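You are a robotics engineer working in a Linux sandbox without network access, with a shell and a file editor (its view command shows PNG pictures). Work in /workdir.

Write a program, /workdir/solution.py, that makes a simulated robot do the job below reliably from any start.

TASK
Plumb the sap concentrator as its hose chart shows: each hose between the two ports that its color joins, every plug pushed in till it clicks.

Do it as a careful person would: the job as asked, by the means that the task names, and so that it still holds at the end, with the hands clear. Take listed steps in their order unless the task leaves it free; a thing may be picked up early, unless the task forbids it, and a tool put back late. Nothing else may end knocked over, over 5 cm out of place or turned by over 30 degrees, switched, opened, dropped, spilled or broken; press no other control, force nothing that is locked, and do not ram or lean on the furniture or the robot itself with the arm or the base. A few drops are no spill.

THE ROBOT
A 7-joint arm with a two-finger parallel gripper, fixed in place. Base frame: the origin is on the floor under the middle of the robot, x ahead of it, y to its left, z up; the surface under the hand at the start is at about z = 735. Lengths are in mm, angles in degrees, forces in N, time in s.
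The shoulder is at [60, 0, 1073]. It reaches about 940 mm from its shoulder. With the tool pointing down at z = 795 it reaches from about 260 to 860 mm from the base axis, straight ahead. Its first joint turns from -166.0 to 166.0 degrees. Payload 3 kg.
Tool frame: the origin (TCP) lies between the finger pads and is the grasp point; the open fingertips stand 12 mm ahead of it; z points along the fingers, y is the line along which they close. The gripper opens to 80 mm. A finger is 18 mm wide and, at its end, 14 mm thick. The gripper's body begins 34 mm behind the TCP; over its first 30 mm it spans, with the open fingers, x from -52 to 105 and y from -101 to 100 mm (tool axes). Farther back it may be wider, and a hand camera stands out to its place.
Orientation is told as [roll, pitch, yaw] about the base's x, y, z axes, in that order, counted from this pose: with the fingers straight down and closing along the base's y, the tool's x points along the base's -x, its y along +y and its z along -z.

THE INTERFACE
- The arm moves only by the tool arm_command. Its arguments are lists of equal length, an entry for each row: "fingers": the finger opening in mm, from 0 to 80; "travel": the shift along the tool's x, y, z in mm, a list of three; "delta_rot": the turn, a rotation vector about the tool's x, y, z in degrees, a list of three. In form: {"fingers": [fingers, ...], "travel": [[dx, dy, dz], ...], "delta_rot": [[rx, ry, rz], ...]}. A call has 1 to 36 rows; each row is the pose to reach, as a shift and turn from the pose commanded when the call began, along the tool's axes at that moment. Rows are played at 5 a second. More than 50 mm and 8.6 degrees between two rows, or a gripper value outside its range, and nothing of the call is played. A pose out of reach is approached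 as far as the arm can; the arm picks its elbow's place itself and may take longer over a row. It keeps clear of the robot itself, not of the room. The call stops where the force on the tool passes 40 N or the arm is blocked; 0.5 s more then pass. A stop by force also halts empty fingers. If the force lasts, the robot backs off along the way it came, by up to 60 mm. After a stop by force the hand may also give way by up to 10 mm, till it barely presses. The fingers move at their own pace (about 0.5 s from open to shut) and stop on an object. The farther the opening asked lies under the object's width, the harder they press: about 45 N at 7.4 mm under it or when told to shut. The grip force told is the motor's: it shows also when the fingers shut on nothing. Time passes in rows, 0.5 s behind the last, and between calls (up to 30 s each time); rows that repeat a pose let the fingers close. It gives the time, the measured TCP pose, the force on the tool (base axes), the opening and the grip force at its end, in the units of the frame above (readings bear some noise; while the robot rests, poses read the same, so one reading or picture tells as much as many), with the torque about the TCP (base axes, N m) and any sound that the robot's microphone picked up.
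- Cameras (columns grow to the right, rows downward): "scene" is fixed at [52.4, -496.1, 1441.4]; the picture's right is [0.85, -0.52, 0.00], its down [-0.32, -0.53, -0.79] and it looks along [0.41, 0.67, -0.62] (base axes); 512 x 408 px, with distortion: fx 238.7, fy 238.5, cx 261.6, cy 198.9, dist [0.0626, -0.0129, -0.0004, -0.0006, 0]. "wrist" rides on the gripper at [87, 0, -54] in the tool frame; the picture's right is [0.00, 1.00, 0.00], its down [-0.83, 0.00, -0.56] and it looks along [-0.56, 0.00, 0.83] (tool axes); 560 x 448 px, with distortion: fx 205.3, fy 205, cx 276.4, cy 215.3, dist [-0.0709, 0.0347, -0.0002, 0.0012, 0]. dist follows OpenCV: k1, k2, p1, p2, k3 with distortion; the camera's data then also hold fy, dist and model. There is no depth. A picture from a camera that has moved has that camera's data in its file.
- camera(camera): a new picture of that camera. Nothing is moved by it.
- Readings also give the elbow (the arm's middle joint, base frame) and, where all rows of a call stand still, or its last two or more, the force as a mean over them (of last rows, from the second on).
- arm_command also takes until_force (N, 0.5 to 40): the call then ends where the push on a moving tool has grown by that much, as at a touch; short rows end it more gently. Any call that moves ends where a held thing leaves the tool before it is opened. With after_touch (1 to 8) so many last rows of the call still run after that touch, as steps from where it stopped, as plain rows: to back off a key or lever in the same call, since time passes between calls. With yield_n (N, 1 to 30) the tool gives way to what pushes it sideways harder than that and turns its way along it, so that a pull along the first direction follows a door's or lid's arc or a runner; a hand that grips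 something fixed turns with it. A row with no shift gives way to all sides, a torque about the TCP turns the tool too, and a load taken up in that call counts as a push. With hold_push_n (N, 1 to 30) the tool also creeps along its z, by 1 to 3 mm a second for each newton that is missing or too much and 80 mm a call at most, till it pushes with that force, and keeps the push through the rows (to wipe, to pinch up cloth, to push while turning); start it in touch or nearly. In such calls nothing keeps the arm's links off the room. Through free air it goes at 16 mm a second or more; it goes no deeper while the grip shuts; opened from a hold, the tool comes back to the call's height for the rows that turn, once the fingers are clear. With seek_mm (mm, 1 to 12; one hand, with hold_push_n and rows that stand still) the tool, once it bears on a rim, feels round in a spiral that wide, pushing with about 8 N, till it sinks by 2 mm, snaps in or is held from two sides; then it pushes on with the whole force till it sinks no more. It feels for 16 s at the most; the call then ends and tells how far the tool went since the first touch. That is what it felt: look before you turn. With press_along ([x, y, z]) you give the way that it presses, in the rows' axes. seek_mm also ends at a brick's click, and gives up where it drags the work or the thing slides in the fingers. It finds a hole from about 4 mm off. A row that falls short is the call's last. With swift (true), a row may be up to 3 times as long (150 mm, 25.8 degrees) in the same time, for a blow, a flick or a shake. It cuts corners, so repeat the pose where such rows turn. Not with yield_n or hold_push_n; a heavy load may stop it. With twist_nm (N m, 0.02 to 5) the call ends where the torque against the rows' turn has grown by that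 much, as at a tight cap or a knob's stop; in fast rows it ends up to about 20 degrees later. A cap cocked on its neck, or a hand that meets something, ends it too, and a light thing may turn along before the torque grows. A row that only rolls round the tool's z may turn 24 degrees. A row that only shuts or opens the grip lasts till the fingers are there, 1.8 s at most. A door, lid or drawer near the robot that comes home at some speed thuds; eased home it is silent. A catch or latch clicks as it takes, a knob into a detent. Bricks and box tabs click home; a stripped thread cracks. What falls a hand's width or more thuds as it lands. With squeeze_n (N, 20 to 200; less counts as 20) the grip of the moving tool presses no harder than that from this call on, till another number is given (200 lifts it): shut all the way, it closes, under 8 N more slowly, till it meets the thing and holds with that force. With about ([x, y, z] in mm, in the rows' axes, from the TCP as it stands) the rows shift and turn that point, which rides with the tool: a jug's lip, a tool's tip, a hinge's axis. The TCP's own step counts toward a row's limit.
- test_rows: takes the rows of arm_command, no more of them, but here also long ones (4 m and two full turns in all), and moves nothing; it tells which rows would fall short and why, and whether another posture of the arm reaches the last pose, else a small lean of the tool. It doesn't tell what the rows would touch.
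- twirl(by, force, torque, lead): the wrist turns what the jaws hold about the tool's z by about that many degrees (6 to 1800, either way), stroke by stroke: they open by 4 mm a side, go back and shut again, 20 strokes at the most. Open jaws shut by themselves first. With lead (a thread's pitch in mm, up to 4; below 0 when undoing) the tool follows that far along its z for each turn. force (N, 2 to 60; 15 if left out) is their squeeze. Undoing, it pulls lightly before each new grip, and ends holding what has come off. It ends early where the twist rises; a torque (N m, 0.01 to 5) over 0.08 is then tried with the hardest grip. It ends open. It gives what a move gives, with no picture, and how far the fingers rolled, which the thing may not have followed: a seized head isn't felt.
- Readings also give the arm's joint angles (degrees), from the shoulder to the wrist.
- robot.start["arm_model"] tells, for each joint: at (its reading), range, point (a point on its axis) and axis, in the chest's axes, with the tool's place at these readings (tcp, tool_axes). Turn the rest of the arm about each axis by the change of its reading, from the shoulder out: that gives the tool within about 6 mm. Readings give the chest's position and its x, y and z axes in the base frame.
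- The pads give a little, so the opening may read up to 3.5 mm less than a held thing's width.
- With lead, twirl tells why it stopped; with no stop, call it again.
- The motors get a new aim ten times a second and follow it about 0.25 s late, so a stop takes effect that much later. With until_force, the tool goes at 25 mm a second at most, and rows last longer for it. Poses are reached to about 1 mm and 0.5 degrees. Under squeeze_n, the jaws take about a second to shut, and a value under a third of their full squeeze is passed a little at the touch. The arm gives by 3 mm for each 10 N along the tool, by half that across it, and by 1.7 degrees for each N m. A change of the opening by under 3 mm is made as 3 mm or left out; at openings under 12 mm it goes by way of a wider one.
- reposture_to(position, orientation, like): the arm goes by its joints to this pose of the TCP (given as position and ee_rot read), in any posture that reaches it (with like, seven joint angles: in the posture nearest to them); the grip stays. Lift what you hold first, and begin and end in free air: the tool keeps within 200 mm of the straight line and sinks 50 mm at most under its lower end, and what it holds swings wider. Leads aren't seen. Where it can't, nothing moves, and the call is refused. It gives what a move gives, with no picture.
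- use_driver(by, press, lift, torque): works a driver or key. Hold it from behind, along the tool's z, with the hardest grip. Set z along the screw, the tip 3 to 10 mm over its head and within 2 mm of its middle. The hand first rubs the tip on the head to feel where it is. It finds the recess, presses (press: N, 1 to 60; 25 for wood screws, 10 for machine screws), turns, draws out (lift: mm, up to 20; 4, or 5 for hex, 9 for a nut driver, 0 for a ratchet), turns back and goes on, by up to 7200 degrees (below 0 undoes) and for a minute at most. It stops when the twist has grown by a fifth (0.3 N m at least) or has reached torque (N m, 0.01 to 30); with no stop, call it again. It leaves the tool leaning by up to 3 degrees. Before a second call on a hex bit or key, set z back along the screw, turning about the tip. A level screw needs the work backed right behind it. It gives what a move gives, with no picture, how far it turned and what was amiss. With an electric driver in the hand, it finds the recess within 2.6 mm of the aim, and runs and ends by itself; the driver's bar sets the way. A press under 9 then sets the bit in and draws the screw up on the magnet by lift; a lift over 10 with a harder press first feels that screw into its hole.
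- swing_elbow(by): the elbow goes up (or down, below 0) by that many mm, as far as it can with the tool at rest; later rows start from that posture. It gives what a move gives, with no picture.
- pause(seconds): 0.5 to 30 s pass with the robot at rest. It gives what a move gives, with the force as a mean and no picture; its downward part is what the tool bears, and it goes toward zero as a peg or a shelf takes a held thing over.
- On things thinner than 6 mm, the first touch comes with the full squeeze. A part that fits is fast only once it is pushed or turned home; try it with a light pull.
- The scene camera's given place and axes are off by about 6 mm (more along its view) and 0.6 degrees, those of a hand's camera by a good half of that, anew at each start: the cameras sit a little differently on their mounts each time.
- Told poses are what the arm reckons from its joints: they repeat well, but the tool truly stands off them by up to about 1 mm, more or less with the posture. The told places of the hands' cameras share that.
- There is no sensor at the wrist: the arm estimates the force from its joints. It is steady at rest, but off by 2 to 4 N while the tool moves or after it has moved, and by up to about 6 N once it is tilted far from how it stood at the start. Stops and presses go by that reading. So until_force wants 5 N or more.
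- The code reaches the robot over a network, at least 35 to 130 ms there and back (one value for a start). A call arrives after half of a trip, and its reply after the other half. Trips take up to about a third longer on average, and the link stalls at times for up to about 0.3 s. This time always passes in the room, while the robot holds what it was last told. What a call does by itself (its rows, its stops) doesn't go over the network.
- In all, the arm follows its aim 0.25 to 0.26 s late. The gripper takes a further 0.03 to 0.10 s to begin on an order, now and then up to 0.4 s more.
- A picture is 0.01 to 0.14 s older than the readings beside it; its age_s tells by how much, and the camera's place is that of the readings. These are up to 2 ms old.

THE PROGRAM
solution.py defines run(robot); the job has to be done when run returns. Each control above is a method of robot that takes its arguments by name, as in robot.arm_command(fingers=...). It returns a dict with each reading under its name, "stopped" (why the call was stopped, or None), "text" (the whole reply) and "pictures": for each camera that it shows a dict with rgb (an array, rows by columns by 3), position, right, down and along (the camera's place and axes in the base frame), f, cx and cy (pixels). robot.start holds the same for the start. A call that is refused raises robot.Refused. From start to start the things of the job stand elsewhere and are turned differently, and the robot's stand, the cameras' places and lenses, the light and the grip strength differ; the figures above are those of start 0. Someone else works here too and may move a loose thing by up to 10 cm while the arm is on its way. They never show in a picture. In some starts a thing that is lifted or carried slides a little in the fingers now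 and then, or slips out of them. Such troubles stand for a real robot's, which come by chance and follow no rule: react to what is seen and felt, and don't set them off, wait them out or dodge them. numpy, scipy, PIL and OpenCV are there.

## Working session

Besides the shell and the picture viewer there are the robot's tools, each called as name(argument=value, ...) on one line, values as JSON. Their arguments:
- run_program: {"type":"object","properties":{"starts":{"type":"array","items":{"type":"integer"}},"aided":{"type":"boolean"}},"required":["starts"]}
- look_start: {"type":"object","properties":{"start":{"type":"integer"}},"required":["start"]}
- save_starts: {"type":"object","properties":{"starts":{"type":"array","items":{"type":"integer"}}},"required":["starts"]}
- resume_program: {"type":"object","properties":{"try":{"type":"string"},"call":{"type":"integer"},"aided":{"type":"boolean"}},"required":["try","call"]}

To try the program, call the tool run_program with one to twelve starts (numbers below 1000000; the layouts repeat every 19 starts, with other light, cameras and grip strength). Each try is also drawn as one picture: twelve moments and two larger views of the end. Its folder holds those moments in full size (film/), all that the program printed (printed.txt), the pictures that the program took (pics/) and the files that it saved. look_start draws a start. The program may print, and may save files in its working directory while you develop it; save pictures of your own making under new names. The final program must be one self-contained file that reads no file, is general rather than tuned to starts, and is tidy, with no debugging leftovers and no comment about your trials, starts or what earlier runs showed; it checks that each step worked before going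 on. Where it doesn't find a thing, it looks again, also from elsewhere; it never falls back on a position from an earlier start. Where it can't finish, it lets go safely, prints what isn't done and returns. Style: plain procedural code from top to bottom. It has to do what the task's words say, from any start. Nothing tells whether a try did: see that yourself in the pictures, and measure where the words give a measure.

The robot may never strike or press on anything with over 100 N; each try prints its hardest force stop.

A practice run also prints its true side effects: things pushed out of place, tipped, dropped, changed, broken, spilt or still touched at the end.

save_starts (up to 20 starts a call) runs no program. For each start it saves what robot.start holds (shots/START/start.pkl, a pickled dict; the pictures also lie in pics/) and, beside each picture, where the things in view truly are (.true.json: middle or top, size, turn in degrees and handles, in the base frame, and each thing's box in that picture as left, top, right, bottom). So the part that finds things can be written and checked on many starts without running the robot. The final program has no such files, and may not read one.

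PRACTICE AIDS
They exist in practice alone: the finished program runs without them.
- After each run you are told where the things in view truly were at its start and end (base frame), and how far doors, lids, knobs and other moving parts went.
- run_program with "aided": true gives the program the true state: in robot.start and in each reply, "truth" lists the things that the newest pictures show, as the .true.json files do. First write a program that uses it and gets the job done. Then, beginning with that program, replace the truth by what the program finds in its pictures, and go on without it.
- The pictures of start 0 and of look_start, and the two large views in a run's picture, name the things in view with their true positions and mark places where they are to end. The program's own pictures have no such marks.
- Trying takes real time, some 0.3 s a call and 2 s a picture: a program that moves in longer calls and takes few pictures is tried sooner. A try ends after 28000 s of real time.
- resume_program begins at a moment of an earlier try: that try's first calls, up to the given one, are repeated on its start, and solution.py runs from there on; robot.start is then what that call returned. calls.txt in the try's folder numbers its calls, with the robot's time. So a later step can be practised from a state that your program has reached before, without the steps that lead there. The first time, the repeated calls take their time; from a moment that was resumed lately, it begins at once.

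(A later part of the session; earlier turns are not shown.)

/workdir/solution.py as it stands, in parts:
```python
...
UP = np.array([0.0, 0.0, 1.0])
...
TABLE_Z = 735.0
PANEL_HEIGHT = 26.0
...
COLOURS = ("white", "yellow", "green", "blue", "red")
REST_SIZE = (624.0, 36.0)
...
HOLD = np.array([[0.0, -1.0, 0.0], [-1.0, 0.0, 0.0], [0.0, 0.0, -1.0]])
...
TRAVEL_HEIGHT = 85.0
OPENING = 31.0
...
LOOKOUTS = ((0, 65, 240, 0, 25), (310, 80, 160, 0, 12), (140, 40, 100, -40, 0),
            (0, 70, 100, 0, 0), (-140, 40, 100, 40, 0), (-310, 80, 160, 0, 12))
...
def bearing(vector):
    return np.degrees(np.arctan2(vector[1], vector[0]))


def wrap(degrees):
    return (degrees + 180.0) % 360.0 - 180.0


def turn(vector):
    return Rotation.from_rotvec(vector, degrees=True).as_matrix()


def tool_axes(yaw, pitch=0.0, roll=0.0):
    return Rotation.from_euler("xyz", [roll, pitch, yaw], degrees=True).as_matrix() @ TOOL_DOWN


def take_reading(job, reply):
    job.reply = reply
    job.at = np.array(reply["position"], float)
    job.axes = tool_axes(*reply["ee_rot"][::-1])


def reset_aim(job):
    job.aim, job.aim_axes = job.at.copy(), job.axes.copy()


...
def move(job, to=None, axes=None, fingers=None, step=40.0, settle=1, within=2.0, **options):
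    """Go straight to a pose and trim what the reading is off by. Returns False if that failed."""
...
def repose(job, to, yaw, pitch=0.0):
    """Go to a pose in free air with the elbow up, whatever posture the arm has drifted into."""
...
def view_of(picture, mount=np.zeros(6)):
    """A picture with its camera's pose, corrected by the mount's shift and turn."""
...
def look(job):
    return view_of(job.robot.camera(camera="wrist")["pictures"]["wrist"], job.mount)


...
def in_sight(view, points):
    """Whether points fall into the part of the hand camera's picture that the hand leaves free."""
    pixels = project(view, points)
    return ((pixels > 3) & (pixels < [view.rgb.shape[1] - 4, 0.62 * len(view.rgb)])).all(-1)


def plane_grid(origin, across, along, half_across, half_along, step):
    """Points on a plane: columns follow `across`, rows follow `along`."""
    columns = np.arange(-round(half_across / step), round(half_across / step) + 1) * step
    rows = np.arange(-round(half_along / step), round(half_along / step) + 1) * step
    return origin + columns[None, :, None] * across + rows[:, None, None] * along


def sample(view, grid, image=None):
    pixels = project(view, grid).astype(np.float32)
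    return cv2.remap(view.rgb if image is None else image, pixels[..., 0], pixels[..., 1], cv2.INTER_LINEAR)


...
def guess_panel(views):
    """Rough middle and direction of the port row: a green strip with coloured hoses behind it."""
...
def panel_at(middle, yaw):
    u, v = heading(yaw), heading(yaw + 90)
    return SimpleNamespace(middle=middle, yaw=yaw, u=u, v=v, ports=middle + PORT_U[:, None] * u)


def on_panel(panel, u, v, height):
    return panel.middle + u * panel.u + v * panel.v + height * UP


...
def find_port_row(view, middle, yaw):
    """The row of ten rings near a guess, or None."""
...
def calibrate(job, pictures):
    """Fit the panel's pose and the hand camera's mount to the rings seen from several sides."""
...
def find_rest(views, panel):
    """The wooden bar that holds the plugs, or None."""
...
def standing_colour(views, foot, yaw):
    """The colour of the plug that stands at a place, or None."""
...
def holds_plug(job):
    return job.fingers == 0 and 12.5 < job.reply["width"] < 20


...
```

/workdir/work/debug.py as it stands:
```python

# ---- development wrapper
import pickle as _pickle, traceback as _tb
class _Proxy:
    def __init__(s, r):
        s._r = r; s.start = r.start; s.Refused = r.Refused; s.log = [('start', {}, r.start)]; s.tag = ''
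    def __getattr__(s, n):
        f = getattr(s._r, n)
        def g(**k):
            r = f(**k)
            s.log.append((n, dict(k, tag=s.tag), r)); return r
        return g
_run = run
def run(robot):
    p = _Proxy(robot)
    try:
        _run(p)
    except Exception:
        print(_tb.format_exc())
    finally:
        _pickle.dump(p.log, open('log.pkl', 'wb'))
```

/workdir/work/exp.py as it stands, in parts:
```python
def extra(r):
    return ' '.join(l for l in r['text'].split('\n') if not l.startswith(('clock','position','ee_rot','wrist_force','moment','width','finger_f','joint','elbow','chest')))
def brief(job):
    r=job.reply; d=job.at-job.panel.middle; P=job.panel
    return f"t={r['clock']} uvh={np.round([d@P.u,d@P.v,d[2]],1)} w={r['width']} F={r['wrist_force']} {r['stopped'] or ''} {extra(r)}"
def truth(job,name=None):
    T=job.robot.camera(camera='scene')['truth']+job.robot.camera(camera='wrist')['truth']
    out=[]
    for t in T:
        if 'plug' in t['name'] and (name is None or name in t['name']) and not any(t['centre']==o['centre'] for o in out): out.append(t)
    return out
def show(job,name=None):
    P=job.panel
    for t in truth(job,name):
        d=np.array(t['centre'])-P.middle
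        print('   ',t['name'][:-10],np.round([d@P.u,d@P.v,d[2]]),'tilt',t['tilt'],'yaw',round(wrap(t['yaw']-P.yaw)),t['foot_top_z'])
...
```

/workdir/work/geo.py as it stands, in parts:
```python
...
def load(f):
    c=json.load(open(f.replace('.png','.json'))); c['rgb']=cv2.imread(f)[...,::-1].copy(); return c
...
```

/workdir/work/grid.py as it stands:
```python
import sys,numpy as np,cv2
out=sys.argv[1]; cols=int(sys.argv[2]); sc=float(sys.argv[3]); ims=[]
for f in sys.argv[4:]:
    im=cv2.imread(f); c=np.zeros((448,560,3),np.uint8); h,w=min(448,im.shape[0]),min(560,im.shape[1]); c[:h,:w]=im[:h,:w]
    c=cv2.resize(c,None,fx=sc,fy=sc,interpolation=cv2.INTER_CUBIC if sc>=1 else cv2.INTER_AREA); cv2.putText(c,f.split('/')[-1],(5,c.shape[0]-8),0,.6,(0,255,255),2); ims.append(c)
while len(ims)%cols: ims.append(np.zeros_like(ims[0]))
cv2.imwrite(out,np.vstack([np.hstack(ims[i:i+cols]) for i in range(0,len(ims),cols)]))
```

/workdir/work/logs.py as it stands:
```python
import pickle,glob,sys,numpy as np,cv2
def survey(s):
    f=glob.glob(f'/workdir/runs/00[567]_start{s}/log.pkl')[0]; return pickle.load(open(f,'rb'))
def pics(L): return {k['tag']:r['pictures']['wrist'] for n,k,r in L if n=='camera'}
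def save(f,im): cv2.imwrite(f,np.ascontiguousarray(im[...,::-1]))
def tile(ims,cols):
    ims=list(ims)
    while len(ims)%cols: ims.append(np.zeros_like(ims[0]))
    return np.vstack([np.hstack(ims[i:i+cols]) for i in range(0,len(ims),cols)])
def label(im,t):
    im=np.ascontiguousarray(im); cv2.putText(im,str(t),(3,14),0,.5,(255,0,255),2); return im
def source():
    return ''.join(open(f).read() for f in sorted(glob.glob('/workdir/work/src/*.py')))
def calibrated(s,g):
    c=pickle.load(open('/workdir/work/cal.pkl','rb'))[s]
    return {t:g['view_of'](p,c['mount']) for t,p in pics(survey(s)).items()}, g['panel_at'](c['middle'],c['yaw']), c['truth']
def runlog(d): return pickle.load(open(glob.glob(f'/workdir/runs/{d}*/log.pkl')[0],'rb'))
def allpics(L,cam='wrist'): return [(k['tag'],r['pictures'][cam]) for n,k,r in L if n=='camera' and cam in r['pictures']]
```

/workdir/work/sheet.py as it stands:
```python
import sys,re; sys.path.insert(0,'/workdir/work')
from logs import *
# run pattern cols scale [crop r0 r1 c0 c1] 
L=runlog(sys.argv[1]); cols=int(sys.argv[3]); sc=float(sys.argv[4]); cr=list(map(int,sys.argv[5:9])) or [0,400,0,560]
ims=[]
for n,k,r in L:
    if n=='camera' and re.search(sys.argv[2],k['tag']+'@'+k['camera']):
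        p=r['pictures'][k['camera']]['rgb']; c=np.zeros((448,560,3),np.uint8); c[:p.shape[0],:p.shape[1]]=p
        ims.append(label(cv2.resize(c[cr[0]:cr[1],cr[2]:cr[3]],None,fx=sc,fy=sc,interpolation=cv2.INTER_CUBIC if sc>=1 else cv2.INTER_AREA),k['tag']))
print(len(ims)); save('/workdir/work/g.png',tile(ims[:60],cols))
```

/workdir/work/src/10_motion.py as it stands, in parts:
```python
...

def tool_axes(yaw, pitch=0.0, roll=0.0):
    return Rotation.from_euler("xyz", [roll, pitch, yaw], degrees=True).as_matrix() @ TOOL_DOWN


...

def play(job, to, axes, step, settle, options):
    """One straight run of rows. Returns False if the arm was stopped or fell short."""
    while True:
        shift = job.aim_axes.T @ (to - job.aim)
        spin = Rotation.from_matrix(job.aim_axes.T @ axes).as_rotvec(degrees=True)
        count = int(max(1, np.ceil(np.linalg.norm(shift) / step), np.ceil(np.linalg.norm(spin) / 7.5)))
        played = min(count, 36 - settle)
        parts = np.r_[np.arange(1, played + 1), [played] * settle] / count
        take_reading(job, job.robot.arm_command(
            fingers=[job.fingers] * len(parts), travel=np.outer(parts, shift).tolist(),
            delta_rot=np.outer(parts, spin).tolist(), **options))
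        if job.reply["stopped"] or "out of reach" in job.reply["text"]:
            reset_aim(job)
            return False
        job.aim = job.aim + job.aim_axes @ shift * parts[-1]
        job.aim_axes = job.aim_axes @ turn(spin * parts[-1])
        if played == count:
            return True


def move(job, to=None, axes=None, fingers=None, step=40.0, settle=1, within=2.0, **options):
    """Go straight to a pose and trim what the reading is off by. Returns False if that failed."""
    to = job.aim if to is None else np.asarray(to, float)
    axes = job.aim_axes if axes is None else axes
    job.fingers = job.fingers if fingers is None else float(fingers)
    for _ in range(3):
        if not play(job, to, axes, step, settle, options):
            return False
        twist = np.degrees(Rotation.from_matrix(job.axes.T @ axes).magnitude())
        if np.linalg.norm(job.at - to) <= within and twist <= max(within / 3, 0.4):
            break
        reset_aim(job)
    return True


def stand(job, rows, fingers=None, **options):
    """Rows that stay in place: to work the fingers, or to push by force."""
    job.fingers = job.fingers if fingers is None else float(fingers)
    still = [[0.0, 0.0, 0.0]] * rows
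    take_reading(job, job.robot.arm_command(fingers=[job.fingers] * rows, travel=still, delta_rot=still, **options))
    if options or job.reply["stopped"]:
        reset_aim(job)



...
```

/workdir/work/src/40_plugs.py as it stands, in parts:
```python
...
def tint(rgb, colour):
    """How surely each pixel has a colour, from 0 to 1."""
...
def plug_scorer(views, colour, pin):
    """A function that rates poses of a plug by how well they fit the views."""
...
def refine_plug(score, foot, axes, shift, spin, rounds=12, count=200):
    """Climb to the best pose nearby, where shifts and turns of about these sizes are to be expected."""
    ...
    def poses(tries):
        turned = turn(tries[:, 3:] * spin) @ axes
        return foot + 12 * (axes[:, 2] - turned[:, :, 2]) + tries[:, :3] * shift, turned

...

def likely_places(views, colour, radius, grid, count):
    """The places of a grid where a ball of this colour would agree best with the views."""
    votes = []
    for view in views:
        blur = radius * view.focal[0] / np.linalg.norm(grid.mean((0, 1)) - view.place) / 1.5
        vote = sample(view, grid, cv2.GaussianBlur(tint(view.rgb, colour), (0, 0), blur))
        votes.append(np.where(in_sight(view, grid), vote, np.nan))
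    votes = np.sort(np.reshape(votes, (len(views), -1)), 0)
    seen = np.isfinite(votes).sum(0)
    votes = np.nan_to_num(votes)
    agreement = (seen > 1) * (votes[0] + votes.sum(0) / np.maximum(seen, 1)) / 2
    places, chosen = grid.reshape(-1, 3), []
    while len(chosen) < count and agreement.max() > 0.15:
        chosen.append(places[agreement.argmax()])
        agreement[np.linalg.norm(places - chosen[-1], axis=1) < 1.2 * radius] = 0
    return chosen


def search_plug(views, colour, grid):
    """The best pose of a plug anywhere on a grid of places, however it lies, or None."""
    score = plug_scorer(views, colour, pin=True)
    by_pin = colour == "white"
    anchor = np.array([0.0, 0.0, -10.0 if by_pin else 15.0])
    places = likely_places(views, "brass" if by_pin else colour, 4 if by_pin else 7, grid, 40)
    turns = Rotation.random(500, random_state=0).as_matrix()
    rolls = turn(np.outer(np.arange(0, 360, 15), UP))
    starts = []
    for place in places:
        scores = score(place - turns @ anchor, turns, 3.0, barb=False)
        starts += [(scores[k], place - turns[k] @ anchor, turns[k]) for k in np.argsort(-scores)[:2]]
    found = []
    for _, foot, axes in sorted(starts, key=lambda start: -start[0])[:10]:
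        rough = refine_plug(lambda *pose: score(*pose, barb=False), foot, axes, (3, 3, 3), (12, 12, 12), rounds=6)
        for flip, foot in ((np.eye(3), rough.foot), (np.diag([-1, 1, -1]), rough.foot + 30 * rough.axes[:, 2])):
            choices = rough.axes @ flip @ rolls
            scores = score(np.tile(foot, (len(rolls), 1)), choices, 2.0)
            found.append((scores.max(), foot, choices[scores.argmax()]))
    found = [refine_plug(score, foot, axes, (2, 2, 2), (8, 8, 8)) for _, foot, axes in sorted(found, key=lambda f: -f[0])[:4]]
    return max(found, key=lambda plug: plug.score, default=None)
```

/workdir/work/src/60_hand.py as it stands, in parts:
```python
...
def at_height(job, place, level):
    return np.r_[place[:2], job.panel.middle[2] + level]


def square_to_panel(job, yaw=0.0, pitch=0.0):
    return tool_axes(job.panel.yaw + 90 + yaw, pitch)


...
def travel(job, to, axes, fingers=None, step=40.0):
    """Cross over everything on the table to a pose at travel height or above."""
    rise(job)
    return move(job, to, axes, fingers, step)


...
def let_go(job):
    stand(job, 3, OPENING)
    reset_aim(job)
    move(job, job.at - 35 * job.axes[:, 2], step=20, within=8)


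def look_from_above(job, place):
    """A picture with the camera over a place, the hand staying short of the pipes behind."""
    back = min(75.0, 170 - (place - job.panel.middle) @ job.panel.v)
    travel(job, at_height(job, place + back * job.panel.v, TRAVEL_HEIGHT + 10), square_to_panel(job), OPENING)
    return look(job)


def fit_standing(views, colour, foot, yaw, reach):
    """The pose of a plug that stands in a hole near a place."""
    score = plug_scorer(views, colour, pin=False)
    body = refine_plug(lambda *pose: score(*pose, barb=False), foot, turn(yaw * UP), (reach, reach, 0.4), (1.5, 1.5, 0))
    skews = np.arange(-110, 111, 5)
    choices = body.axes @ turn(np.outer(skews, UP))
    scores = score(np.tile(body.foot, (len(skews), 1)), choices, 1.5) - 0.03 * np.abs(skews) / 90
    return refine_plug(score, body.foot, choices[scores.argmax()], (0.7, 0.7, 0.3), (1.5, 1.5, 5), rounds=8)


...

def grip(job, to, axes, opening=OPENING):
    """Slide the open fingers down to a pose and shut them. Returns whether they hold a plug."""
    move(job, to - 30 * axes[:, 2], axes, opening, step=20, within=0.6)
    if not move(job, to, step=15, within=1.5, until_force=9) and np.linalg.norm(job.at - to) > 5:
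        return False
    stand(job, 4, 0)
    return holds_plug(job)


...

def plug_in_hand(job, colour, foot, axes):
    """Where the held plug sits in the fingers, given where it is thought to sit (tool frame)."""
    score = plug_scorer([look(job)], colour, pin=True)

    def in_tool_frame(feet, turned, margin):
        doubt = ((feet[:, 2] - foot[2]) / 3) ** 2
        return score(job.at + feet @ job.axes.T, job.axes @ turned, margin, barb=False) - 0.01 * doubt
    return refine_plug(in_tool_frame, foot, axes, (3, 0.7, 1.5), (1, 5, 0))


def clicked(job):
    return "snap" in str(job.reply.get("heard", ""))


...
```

```bash
cd /workdir
python3 - <<'E'
p='/workdir/work/src/40_plugs.py'; s=open(p).read()
a=s.index('def likely_places'); b=s.index('def search_plug')
s=s[:a]+'''def landmark_mask(view, colour):
    """What gives a loose plug away: its body, or the brass pin of a white one. The yellow hose is too long for a pin."""
    if colour != "white":
        return tint(view.rgb, colour)
    brass = tint(view.rgb, "brass")
    _, blobs, boxes, _ = cv2.connectedComponentsWithStats((brass > 0.4).astype(np.uint8))
    long = np.hypot(boxes[:, 2], boxes[:, 3]) > 45 * view.focal[0] / (view.place[2] - TABLE_Z - PANEL_HEIGHT)
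    return brass * ~cv2.dilate((long[blobs] & (blobs > 0)).astype(np.uint8), np.ones((5, 5))).astype(bool)


def likely_places(views, colour, grid, taken, apart, count):
    """The places of a grid where the views agree best on such a landmark, away from the plugs at `taken`."""
    votes = []
    for view in views:
        blur = (2.7 if colour == "white" else 4.7) * view.focal[0] / (view.place[2] - TABLE_Z)
        vote = sample(view, grid, cv2.GaussianBlur(landmark_mask(view, colour), (0, 0), blur))
        votes.append(np.where(in_sight(view, grid), vote, np.nan).ravel())
    seen = np.isfinite(votes).sum(0)
    votes = np.nan_to_num(np.sort(votes, 0))
    agreement = (seen > 1) * (votes[0] + votes[1] + 2 * votes.sum(0) / np.maximum(seen, 1)) / 4
    places, chosen = grid.reshape(-1, 3), []
    for foot in taken:
        agreement[np.linalg.norm(places - foot - 15 * UP, axis=1) < 20] = 0
    while len(chosen) < count and agreement.max() > 0.1:
        chosen.append(places[agreement.argmax()])
        agreement[np.linalg.norm(places - chosen[-1], axis=1) < apart] = 0
    return chosen


'''+s[b:]
s=s.replace('def search_plug(views, colour, grid):','def search_plug(views, colour, grid, taken):')
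s=s.replace('''    by_pin = colour == "white"
    anchor = np.array([0.0, 0.0, -10.0 if by_pin else 15.0])
    places = likely_places(views, "brass" if by_pin else colour, 4 if by_pin else 7, grid, 40)
''','''    anchor = np.array([0.0, 0.0, -10.0 if colour == "white" else 15.0])
    places = likely_places(views, colour, grid, taken, 6, 40)
''')
open(p,'w').write(s)

p='/workdir/work/src/60_hand.py'; s=open(p).read()
a=s.index('def fit_standing'); b=s.index('def grip(')
s=s[:a]+'''def fit_standing(view, colour, foot, yaw):
    """The pose of a plug that stands in a hole near a place, seen from above."""
    score = plug_scorer([view], colour, pin=False)
    body = refine_plug(lambda *pose: score(*pose, barb=False), foot, turn(yaw * UP), (6, 6, 0.3), (1.5, 1.5, 0))
    skews = np.arange(-180, 180, 5)
    choices = body.axes @ turn(np.outer(skews, UP))
    scores = score(np.tile(body.foot, (len(skews), 1)), choices, 1.5) - 0.02 * np.abs(skews) / 90
    return refine_plug(score, body.foot, choices[scores.argmax()], (1, 1, 0.1), (1, 1, 5), rounds=8)


def approach_standing(job, colour, foot):
    """Measure a plug that stands in a hole and hover over it. Returns its pose, or None if it isn't there."""
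    above = look_from_above(job, foot)
    plug = fit_standing(above, colour, foot, job.panel.yaw)
    if plug.score < 0.25:
        return None
    move(job, at_height(job, plug.foot, 70), turn((bearing(plug.axes[:, 1]) - 90) * UP) @ HOLD)
    aslant = look(job)
    plug = refine_plug(plug_scorer([above, aslant], colour, pin=False), plug.foot, plug.axes, (2, 2, 0.3), (1, 1, 2), rounds=8)
    still_there = plug_scorer([aslant], colour, pin=False)(plug.foot[None], plug.axes[None], 2.0, barb=False)[0] > 0.12
    return plug if still_there else None


'''+s[b:]
a=s.index('def plug_in_hand'); b=s.index('def clicked')
s=s[:a]+'''def plug_in_hand(job, colour, foot, axes):
    """Where the held plug sits in the fingers (tool frame). One picture doesn't tell how deep: that stays as given."""
    score = plug_scorer([look(job)], colour, pin=True)
    return refine_plug(lambda feet, turned, margin: score(job.at + feet @ job.axes.T, job.axes @ turned, margin, barb=False),
                       foot, axes, (4, 1.5, 0), (0.5, 2, 0))


'''+s[b:]
open(p,'w').write(s)
E
cat > work/src/70_loose.py <<'E'

# ---------------------------------------------------------------- plugs that lie about

def box_of_places(job, middle, half_u, half_v, step):
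    levels = np.arange(4 - PANEL_HEIGHT, 30, step)
    return np.vstack([plane_grid(at_height(job, middle, level), job.panel.u, job.panel.v, half_u, half_v, step) for level in levels])


def within_bounds(job, place, level):
    """The nearest place at that height where the hand stays clear of what stands around the work area."""
    offset = place - job.panel.middle
    return on_panel(job.panel, np.clip(offset @ job.panel.u, -430, 430), np.clip(offset @ job.panel.v, -120, 165), level)


def examine(job, colour, place):
    """The pose of a loose plug near a place, from three close pictures, or None."""
    views = []
    for u, v in ((-60, 65), (60, 65), (0, -5)):
        travel(job, within_bounds(job, place + u * job.panel.u + v * job.panel.v, TRAVEL_HEIGHT), square_to_panel(job), 80)
        views.append(look(job))
    plug = search_plug(views, colour, box_of_places(job, place, 50, 50, 2.5), standing_plugs(job))
    return plug if plug and plug.score > 0.4 else None


def find_loose(job, colour, near):
    """Look all round a place for a plug that stands in no hole."""
    views = []
    for u, v in ((-170, 100), (-170, -30), (0, -30), (170, -30), (170, 100), (0, 100)):
        u = np.clip(u + (near - job.panel.middle) @ job.panel.u, -340, 340)
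        travel(job, on_panel(job.panel, u, v, 170), square_to_panel(job, pitch=12), 80)
        views.append(look(job))
    grid = box_of_places(job, on_panel(job.panel, 0, 15, 0), 500, 215, 4.0)
    for place in likely_places(views, colour, grid, standing_plugs(job), 45, 3):
        plug = examine(job, colour, place)
        if plug:
            return plug
    return None


def standing_plugs(job):
    return ([job.rest.slots[k] for k, colour in enumerate(job.slots) if colour]
            + [job.panel.ports[k] for k in job.connected])


def headroom(job, points):
    """How far the lowest of some points stays above the table and the things on it."""
    u, v = (points - job.panel.middle) @ job.panel.u, (points - job.panel.middle) @ job.panel.v
    along, across = (points - job.rest.middle) @ job.rest.u, (points - job.rest.middle) @ job.rest.v
    u = np.abs(u)
    tops = [20 * ((u > 347) & (u < 371) & (v > -35)), 20 * ((u < 371) & (v > -35) & (v < -8)),
            26 * ((u < 371) & (v > 205)), 250 * ((u < 371) & (v > 245)), 26 * ((u < 296) & (v > -70) & (v < 21)),
            26 * ((np.abs(along) < REST_SIZE[0] / 2 + 4) & (np.abs(across) < REST_SIZE[1] / 2 + 3))]
    tops += [57 * (np.linalg.norm((points - foot)[:, :2], axis=1) < 15) for foot in standing_plugs(job)]
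    return (points[:, 2] - (job.panel.middle[2] - PANEL_HEIGHT) - np.max(tops, 0)).min()


def hand_points(opening):
    """The underside of the open fingers, the gripper's body and its camera, in the tool frame."""
    x, y = np.eye(3)[:2]
    faces = [plane_grid(np.array([0, side * (opening / 2 + 7), 12]), x, y, 9, 7, 2.3) for side in (-1, 1)]
    faces += [plane_grid(np.array([0, side * (opening / 2 + 11), -8]), x, y, 10, 10, 5) for side in (-1, 1)]
    faces += [plane_grid(np.array([0, 0, -34]), x, y, 52, 101, 6.5), plane_grid(np.array([79, 0, -34]), x, y, 26, 45, 6.5)]
    return np.vstack([face.reshape(-1, 3) for face in faces])


def turn_of_wrist(job, axes):
    return wrap(bearing(-axes[:, 0]) - job.panel.yaw - 90)


def plan_pinch(job, plug):
    """A tool pose that pinches the top end of a lying plug, beside its barb, or None if there is no room."""
    top = plug.foot + 24.5 * plug.axes[:, 2]
    to_hang = wrap(job.panel.yaw + 90 - bearing(plug.axes[:, 1]))
    choices = []
    for side in (1, -1):
        for pitch in (0, 12, -12):
            for roll in (0, 10, -10, 20, -20):
                axes = tool_axes(bearing(-side * plug.axes[:, 2]), pitch, roll)
                place = top + 3.5 * side * axes[:, 0] - (5.5 + 0.3 * abs(roll) + 0.15 * abs(pitch)) * axes[:, 2]
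                turns = turn_of_wrist(job, axes) + np.array([0, to_hang])
                if headroom(job, place + hand_points(OPENING) @ axes.T) > -1.5:
                    choices.append((abs(pitch) + abs(roll) + np.abs(turns - 20).max() / 3, place, axes))
    return min(choices, key=lambda choice: choice[0])[1:] if choices else None


def hang_on_edge(job, plug, edge, onto):
    """Lay a pinched plug's barb on an edge, the plug overhanging, and let it swing upright."""
    swing = turn(wrap(bearing(onto) - bearing(plug.axes[:, 1])) * UP)
    barb = plug.foot + 12 * plug.axes[:, 2]
    to, axes = edge - 12 * onto + 9.5 * UP + swing @ (job.at - barb), swing @ job.axes
    move(job, at_height(job, job.at, 70), step=15)
    move(job, at_height(job, to, 70), axes, step=20)
    move(job, to, step=15, until_force=9)
    let_go(job)

E
cat > work/exp2.py <<'E'
def begin(robot):
    job = SimpleNamespace(robot=robot, mount=np.zeros(6), fingers=80.0, connected={})
    take_reading(job, robot.start); reset_aim(job)
    middle, yaw = guess_panel([view_of(p) for p in robot.start["pictures"].values()])
    P=job.panel = panel_at(middle, yaw)
    pics=[]
    for i,(u,v,h,y,p) in enumerate(LOOKOUTS):
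        if i==0: repose(job,on_panel(job.panel,u,v,h),job.panel.yaw+90+y,p)
        elif not move(job,on_panel(job.panel,u,v,h),square_to_panel(job,y,p)): print('SHORT',i,extra(job.reply))
        robot.tag=f'look{i}'; pics.append(look(job).picture)
        if i==0: job.panel=find_port_row(view_of(pics[0]),middle,yaw)
    ok=calibrate(job,pics); P=job.panel
    views=[view_of(p,job.mount) for p in pics]
    rest=job.rest=find_rest(views,P)
    slots=job.slots=[standing_colour(views,f,rest.yaw) for f in rest.slots]
    robot.log.append(('cal',dict(tag=''),dict(mount=job.mount,middle=P.middle,yaw=P.yaw)))
    print(ok,P.middle.round(1),''.join((c or '-')[0] for c in slots),'rest v',[round((rest.slots[k]-P.middle)@P.v) for k in (0,9)])
    return job
def desc(job,p):
    if p is None: return 'None'
    P=job.panel; d=p.foot+p.axes@[0,4.5,5]-P.middle
    return f"s{p.score:.2f} uvh {np.round([d@P.u,d@P.v,d[2]])} tilt {np.degrees(np.arccos(p.axes[2,2])):.0f} top {wrap(bearing(p.axes[:,2])-P.yaw):.0f} barb {wrap(bearing(p.axes[:,1])-P.yaw):.0f} el {np.degrees(np.arcsin(p.axes[2,1])):.0f}"
E
cat > work/e7.py <<'E'
def run(robot):
    job=begin(robot); P=job.panel
    c=[c for c in COLOURS if job.slots.count(c)<2][0]; k=job.slots.index(c); sg=1 if k>4 else -1
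    robot.tag='find'; plug=find_loose(job,c,job.rest.slots[k]); print(desc(job,plug)); show(job,c)
    for n in range(2):
        g=plan_pinch(job,plug)
        if g is None: print('no room'); return
        travel(job,at_height(job,g[0],70),g[1],OPENING)
        ok=grip(job,*g); print(ok,brief(job)); robot.tag='pinched'; show(job,c)
        if n==0: edge,onto=job.rest.slots[9 if sg>0 else 0]-18*job.rest.v-sg*10*job.rest.u,job.rest.v
        else: edge,onto=on_panel(P,sg*240,-68,0),P.v
        hang_on_edge(job,plug,edge,onto); print(brief(job)); robot.tag='hung'; show(job,c)
        robot.tag='exam'; plug=examine(job,c,edge); print(desc(job,plug))
        break
E
cat work/src/*.py work/exp.py work/exp2.py work/e7.py work/debug.py > solution.py; python3 -c "import ast;ast.parse(open('solution.py').read())"
```

```text
(no output)
```

run_program(starts=[1,18], aided=true)

```text
start 1: the program ran to its end; ended at 61 s after 54 calls; force stops 0; side effects: none; picture: runs/011_start1/film.png
truly, at the start (base frame, mm): white hose middle [238.0, 668.0, 785.0]; white hose plug middle [152.0, 734.0, 743.0], turned -85.0 degrees; white hose plug middle [283.0, 583.0, 766.0], turned -32.0 degrees; yellow hose middle [407.0, 574.0, 751.0]; yellow hose plug middle [324.0, 541.0, 766.0], turned -45.0 degrees; yellow hose plug middle [375.0, 491.0, 766.0], turned -45.0 degrees; green hose middle [498.0, 483.0, 751.0]; green hose plug middle [414.0, 451.0, 766.0], turned -45.0 degrees; green hose plug middle [465.0, 400.0, 766.0], turned -45.0 degrees; blue hose middle [588.0, 393.0, 751.0]; blue hose plug middle [505.0, 360.0, 766.0], turned -45.0 degrees; blue hose plug middle [556.0, 309.0, 766.0], turned -45.0 degrees; red hose middle [679.0,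 302.0, 751.0]; red hose plug middle [595.0, 270.0, 766.0], turned -45.0 degrees; red hose plug middle [646.0, 219.0, 766.0], turned -45.0 degrees; hose rest middle [436.0, 422.0, 748.0], turned -45.0 degrees
truly, at the end (base frame, mm): white hose middle [286.0, 654.0, 766.0]; white hose plug middle [175.0, 636.0, 759.0], turned 75.0 degrees; white hose plug middle [286.0, 578.0, 766.0], turned -75.0 degrees; yellow hose middle [407.0, 574.0, 751.0]; yellow hose plug middle [323.0, 541.0, 766.0], turned -45.0 degrees; yellow hose plug middle [374.0, 490.0, 766.0], turned -45.0 degrees; green hose middle [497.0, 483.0, 751.0]; green hose plug middle [414.0, 451.0, 766.0], turned -45.0 degrees; green hose plug middle [465.0, 400.0, 766.0], turned -45.0 degrees; blue hose middle [588.0, 393.0, 751.0]; blue hose plug middle [505.0, 360.0, 766.0], turned -45.0 degrees; blue hose plug middle [556.0, 309.0, 766.0], turned -45.0 degrees; red hose middle [679.0, 302.0, 751.0]; red hose plug middle [595.0, 270.0, 766.0], turned -45.0 degrees; red hose plug middle [646.0, 219.0, 766.0], turned -45.0 degrees; hose rest middle [436.0, 422.0, 748.0], turned -45.0 degrees
True [393.1 378.4 760.9] -w-----b-- rest v [64, 59]
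s0.99 uvh [-423.   81.  -18.] tilt 89 top 59 barb -32 el 9
    white [-422.   81.  -18.] tilt 90 yaw -40 [735.0, 752.0]
    white [-223.   67.    5.] tilt 4 yaw 13 [740.0, 792.0]
True t=41.5 uvh=[-414.5  103.5  -12.2] w=16.6 F=[-0.3, 0.1, 1.1]  mean force: [-0.32, -0.05, 0.86]
    white [-428.   78.  -18.] tilt 91 yaw -33 [731.0, 755.0]
    white [-222.   68.    5.] tilt 5 yaw 8 [740.0, 793.0]
t=53.4 uvh=[-311.2   34.1   50.3] w=30.7 F=[-1.6, 0.8, 1.0]  
    white [-336.   27.   -2.] tilt 122 yaw 121 [733.0, 786.0]
    white [-217.   65.    5.] tilt 4 yaw -30 [740.0, 792.0]
    white [-336.   28.   -2.] tilt 122 yaw 121 [733.0, 786.0]
s0.83 uvh [-338.   29.   -4.] tilt 121 top 12 barb 77 el 36

start 18: the program ran to its end; ended at 63 s after 54 calls; force stops 0; side effects: none; picture: runs/011_start18/film.png
truly, at the start (base frame, mm): white hose middle [629.0, -211.0, 751.0]; white hose plug middle [597.0, -127.0, 766.0], turned -135.0 degrees; white hose plug middle [546.0, -178.0, 766.0], turned -135.0 degrees; yellow hose middle [539.0, -301.0, 751.0]; yellow hose plug middle [506.0, -218.0, 766.0], turned -135.0 degrees; yellow hose plug middle [455.0, -269.0, 766.0], turned -135.0 degrees; green hose middle [448.0, -392.0, 751.0]; green hose plug middle [416.0, -308.0, 766.0], turned -135.0 degrees; green hose plug middle [365.0, -359.0, 766.0], turned -135.0 degrees; blue hose middle [358.0, -482.0, 751.0]; blue hose plug middle [325.0, -399.0, 766.0], turned -135.0 degrees; blue hose plug middle [274.0, -450.0, 766.0], turned -135.0 degrees; red hose middle [207.0, -607.0, 756.0]; red hose plug middle [235.0, -490.0, 766.0], turned -144.0 degrees; red hose plug middle [87.0, -640.0, 745.0], turned -126.0 degrees; hose rest middle [387.0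, -330.0, 748.0], turned -135.0 degrees
truly, at the end (base frame, mm): white hose middle [629.0, -211.0, 751.0]; yellow hose middle [539.0, -301.0, 751.0]; green hose middle [448.0, -392.0, 751.0]; green hose plug middle [365.0, -359.0, 766.0], turned -135.0 degrees; blue hose middle [358.0, -482.0, 751.0]; blue hose plug middle [325.0, -399.0, 766.0], turned -135.0 degrees; blue hose plug middle [274.0, -450.0, 766.0], turned -135.0 degrees; red hose middle [228.0, -573.0, 754.0]; red hose plug middle [235.0, -489.0, 766.0], turned -128.0 degrees; red hose plug middle [157.0, -520.0, 760.0], turned -145.0 degrees; hose rest middle [387.0, -330.0, 748.0], turned -135.0 degrees
True [ 343.1 -287.7  761.1] wwyyggbbr- rest v [63, 63]
s0.94 uvh [431.  69. -18.] tilt 86 top -115 barb 155 el 5
    red [219.  67.   5.] tilt 3 yaw -9 [740.0, 792.0]
    red [430.  68. -16.] tilt 85 yaw 9 [733.0, 757.0]
True t=44.0 uvh=[425.1  46.5 -10.9] w=15.8 F=[0.8, -1.3, 0.6]  mean force: [0.65, -1.24, 0.41]
    red [219.  67.   5.] tilt 3 yaw -8 [740.0, 792.0]
    red [430.  70. -17.] tilt 85 yaw 28 [733.0, 756.0]
t=54.3 uvh=[267.   32.8  51. ] w=30.8 F=[0.8, -3.0, -0.7]  
    red [296.  33.  -1.] tilt 45 yaw -10 [735.0, 785.0]
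    red [219.  66.   5.] tilt 2 yaw 7 [741.0, 792.0]
s0.80 uvh [296.  33.  -2.] tilt 43 top -173 barb 87 el 9
```

```bash
cd /workdir; python3 work/sheet.py 011_start1/ '(look[035]|pinched|hung|exam)@wrist' 4 0.75 0 370 0 560; cp work/g.png work/g2.png; python3 work/sheet.py 011_start18 '(pinched|hung|exam)@wrist' 4 0.75 0 370 0 560; python3 work/grid.py work/g.png 1 1 work/g2.png work/g.png 2>/dev/null || cat work/grid.py
```

```text
5Traceback (most recent call last):
  File "/workdir/work/sheet.py", line 4, in <module>
    L=runlog(sys.argv[1]); cols=int(sys.argv[3]); sc=float(sys.argv[4]); cr=list(map(int,sys.argv[5:9])) or [0,400,0,560]
  File "/workdir/work/logs.py", line 17, in runlog
    def runlog(d): return pickle.load(open(glob.glob(f'/workdir/runs/{d}*/log.pkl')[0],'rb'))
                                           ~~~~~~~~~~~~~~~~~~~~~~~~~~~~~~~~~~~~~~~~^^^
IndexError: list index out of range
```

```bash
cd /workdir; python3 - <<'E'
p='work/logs.py'; s=open(p).read()
s=s.replace("def runlog(d): return pickle.load(open(glob.glob(f'/workdir/runs/{d}*/log.pkl')[0],'rb'))","def runlog(d): return pickle.load(open((glob.glob(f'/workdir/runs/{d}/log.pkl')+glob.glob(f'/workdir/runs/{d}*/log.pkl'))[0],'rb'))")
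open(p,'w').write(s)
p='work/sheet.py'; s=open(p).read()
s=s.replace("L=runlog(sys.argv[1]);","L=sum((runlog(d) for d in sys.argv[1].split(',')),[]);")
open(p,'w').write(s)
E
python3 work/sheet.py 011_start1,011_start18 '(look[03]|pinched|hung|exam)@wrist' 4 0.72 0 370 0 560
```

```text
14
```

View /workdir/work/g.png

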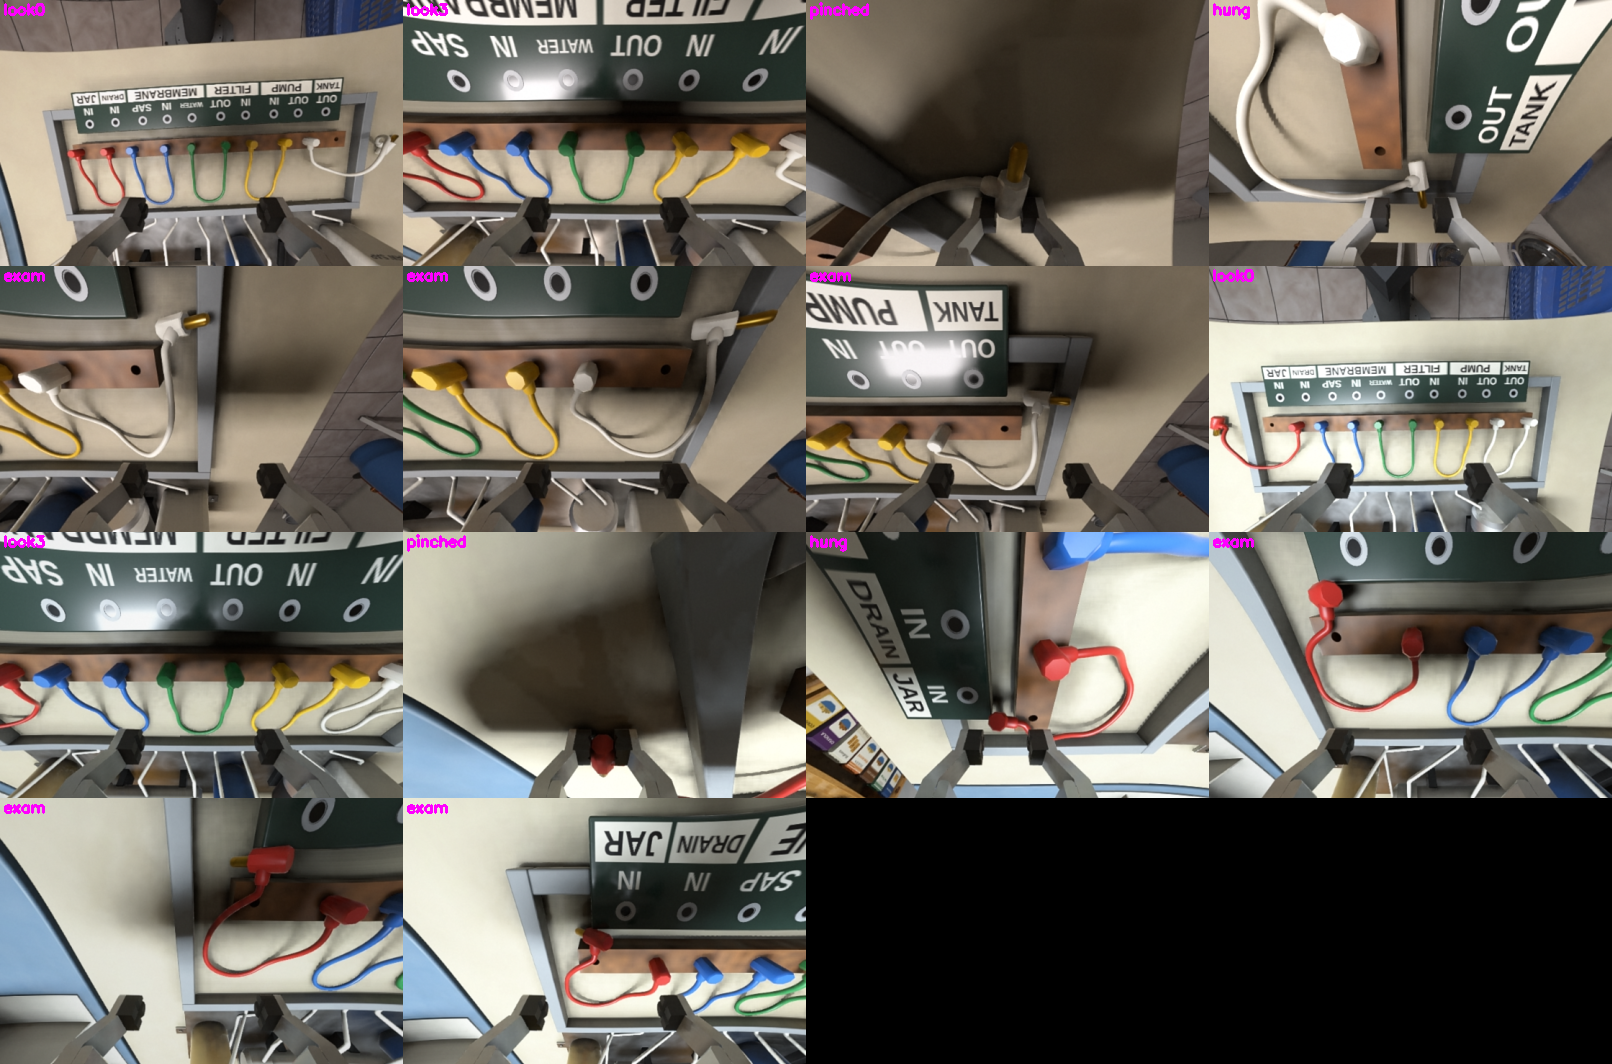

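```bash
cd /workdir
python3 - <<'E'
p='/workdir/work/src/10_motion.py'; s=open(p).read()
a=s.index('def play('); b=s.index('def move(')
s=s[:a]+'''def follow(job, poses, **options):
    """Play a list of poses (place, axes) as rows. Returns False if the arm was stopped or fell short."""
    for first in range(0, len(poses), 36):
        rows = poses[first:first + 36]
        take_reading(job, job.robot.arm_command(
            fingers=[job.fingers] * len(rows),
            travel=[(job.aim_axes.T @ (place - job.aim)).tolist() for place, _ in rows],
            delta_rot=[turn_between(job.aim_axes, axes).tolist() for _, axes in rows], **options))
        if job.reply["stopped"] or "out of reach" in job.reply["text"]:
            reset_aim(job)
            return False
        job.aim, job.aim_axes = rows[-1]
    return True


def straight(job, to, axes, step):
    shift, spin = to - job.aim, turn_between(job.aim_axes, axes)
    count = int(max(1, np.ceil(np.linalg.norm(shift) / step), np.ceil(np.linalg.norm(spin) / 7.5)))
    return [(job.aim + shift * part, job.aim_axes @ turn(spin * part)) for part in np.arange(1, count + 1) / count]


'''+s[b:]
s=s.replace('''step=40.0, settle=1, within=2.0''','''step=40.0, within=2.0''')
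s=s.replace('''        if not play(job, to, axes, step, settle, options):
            return False
        twist = np.degrees(Rotation.from_matrix(job.axes.T @ axes).magnitude())
''','''        if not follow(job, straight(job, to, axes, step) + [(to, axes)], **options):
            return False
        twist = np.linalg.norm(turn_between(job.axes, axes))
''')
s=s.replace('''def tool_axes(''','''def turn_between(axes, other):
    return Rotation.from_matrix(axes.T @ other).as_rotvec(degrees=True)


def tool_axes(''')
s=s.replace('''    still = [[0.0, 0.0, 0.0]] * rows
    take_reading(job, job.robot.arm_command(fingers=[job.fingers] * rows, travel=still, delta_rot=still, **options))
    if options or job.reply["stopped"]:
''','''    follow(job, [(job.aim, job.aim_axes)] * rows, **options)
    if "hold_push_n" in options:
''')
open(p,'w').write(s)

p='/workdir/work/src/70_loose.py'; s=open(p).read()
a=s.index('def plan_pinch')
s=s[:a]+'''def plan_pinch(job, plug):
    """A tool pose that pinches the top end of a lying plug, its pin away from the camera, or None if there is no room."""
    yaw = bearing(-plug.axes[:, 2])
    for roll, pitch in sorted(((r, p) for r in (0, 10, -10, 20, -20) for p in (-10, 0, 12)), key=lambda t: abs(t[0]) + abs(t[1] + 6)):
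        axes = tool_axes(yaw, pitch, roll)
        pivot = np.array([-4.0, 0.0, 5.5 + 0.25 * abs(roll) + 0.12 * abs(pitch)])
        place = plug.foot + 25 * plug.axes[:, 2] - axes @ pivot
        if headroom(job, place + hand_points(OPENING) @ axes.T) > 0:
            return place, axes, pivot
    return None


def swing_to(job, to, yaw):
    """Carry on the level while the wrist turns to a yaw from the panel's, the way that its joint allows."""
    now = turn_of_wrist(job, job.aim_axes)
    if abs(yaw - now) > 150:
        move(job, (job.aim + to) / 2, square_to_panel(job, (now + yaw) / 2), step=20, within=8)
    return move(job, to, square_to_panel(job, yaw), step=20)


def pivot_upright(job, u, pivot, droop):
    """Turn a pinched plug pin down in the fingers, by pushing its tip against the panel's front face."""
    panel, arm = job.panel, 41.3

    def pose(slope, pitch, lift, gap=0.0):
        tip = on_panel(panel, u, -68 - 3.7 - gap, lift - PANEL_HEIGHT)
        axes = square_to_panel(job, pitch=pitch)
        return tip - arm * (np.cos(np.radians(slope)) * panel.v - np.sin(np.radians(slope)) * UP) - axes @ pivot, axes

    lean = 35.0
    place, axes = pose(lean + droop, lean, 9, gap=8)
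    swing_to(job, at_height(job, place, 70), 0)
    move(job, at_height(job, place, 60), axes, step=20)
    move(job, place, step=15, within=1, until_force=12)
    path = [pose(lean + droop + (90 - lean - droop) * part, lean, 9 + 6 * part) for part in np.linspace(0, 1, 12)]
    path += [pose(90, pitch, 15) for pitch in np.linspace(lean, 0, 8)] + [pose(90, 0, 15)]
    if hasattr(job, 'dbg'):
        for i in range(0, len(path), 3):
            done = follow(job, path[i:i+3], until_force=25, squeeze_n=20); job.dbg()
    else:
        done = follow(job, path, until_force=25, squeeze_n=20)
    move(job, job.aim - 8 * panel.v, squeeze_n=200)
    move(job, at_height(job, job.aim, TRAVEL_HEIGHT), square_to_panel(job), step=20)
    return done and holds_plug(job)

'''
s=s.replace('''    return wrap(bearing(-axes[:, 0]) - job.panel.yaw - 90)
''','''    """The tool's yaw from square to the panel, within the range that the wrist covers."""
    return wrap(bearing(-axes[:, 0]) - job.panel.yaw - 90 - 50) + 50
''')
open(p,'w').write(s)
E
cat > work/e7.py <<'E'
def run(robot):
    job=begin(robot); P=job.panel
    job.slots=[c for c in COLOURS for _ in (0,1)]
    T=truth(job); t=[t for t in T if t['tilt']>30][0]; c=t['name'].split()[0]
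    job.slots[0 if c=='white' else 9]=None; k=job.slots.index(c); sg=1 if k>4 else -1
    robot.tag='find'; plug=examine(job,c,np.array(t['centre'])); print(desc(job,plug))
    g=plan_pinch(job,plug)
    if g is None: print('no room'); return
    swing_to(job,at_height(job,g[0],70),turn_of_wrist(job,g[1]))
    ok=grip(job,*g[:2]); print(ok,brief(job),job.reply['ee_rot'],g[2]); robot.tag='pinched'; show(job,c)
    droop=np.degrees(np.arcsin(np.clip(-plug.axes[:,2]@job.axes[:,2],-1,1))); hand=np.sign(plug.axes[:,1]@job.axes[:,1])
    move(job,at_height(job,job.at,70),step=15)
    def dbg():
        robot.tag='pivot'; r=job.reply; look(job); t=[t for t in robot.log[-1][2]['truth'] if t['name']==c+' hose plug']; t=min(t,key=lambda t:np.linalg.norm(t['centre']-job.at))
        print(brief(job),r['finger_force'],'tilt',t['tilt'],np.round(job.axes.T@(t['centre']-job.at),1))
    job.dbg=dbg
    u=(job.rest.slots[k]-P.middle)@P.u+50*hand
    print(droop,hand,u,pivot_upright(job,np.clip(u,-275,275),g[2],droop)); dbg()
E
cat work/src/*.py work/exp.py work/exp2.py work/e7.py work/debug.py > solution.py; python3 -c "import ast;ast.parse(open('solution.py').read())"
```

```text
(no output)
```

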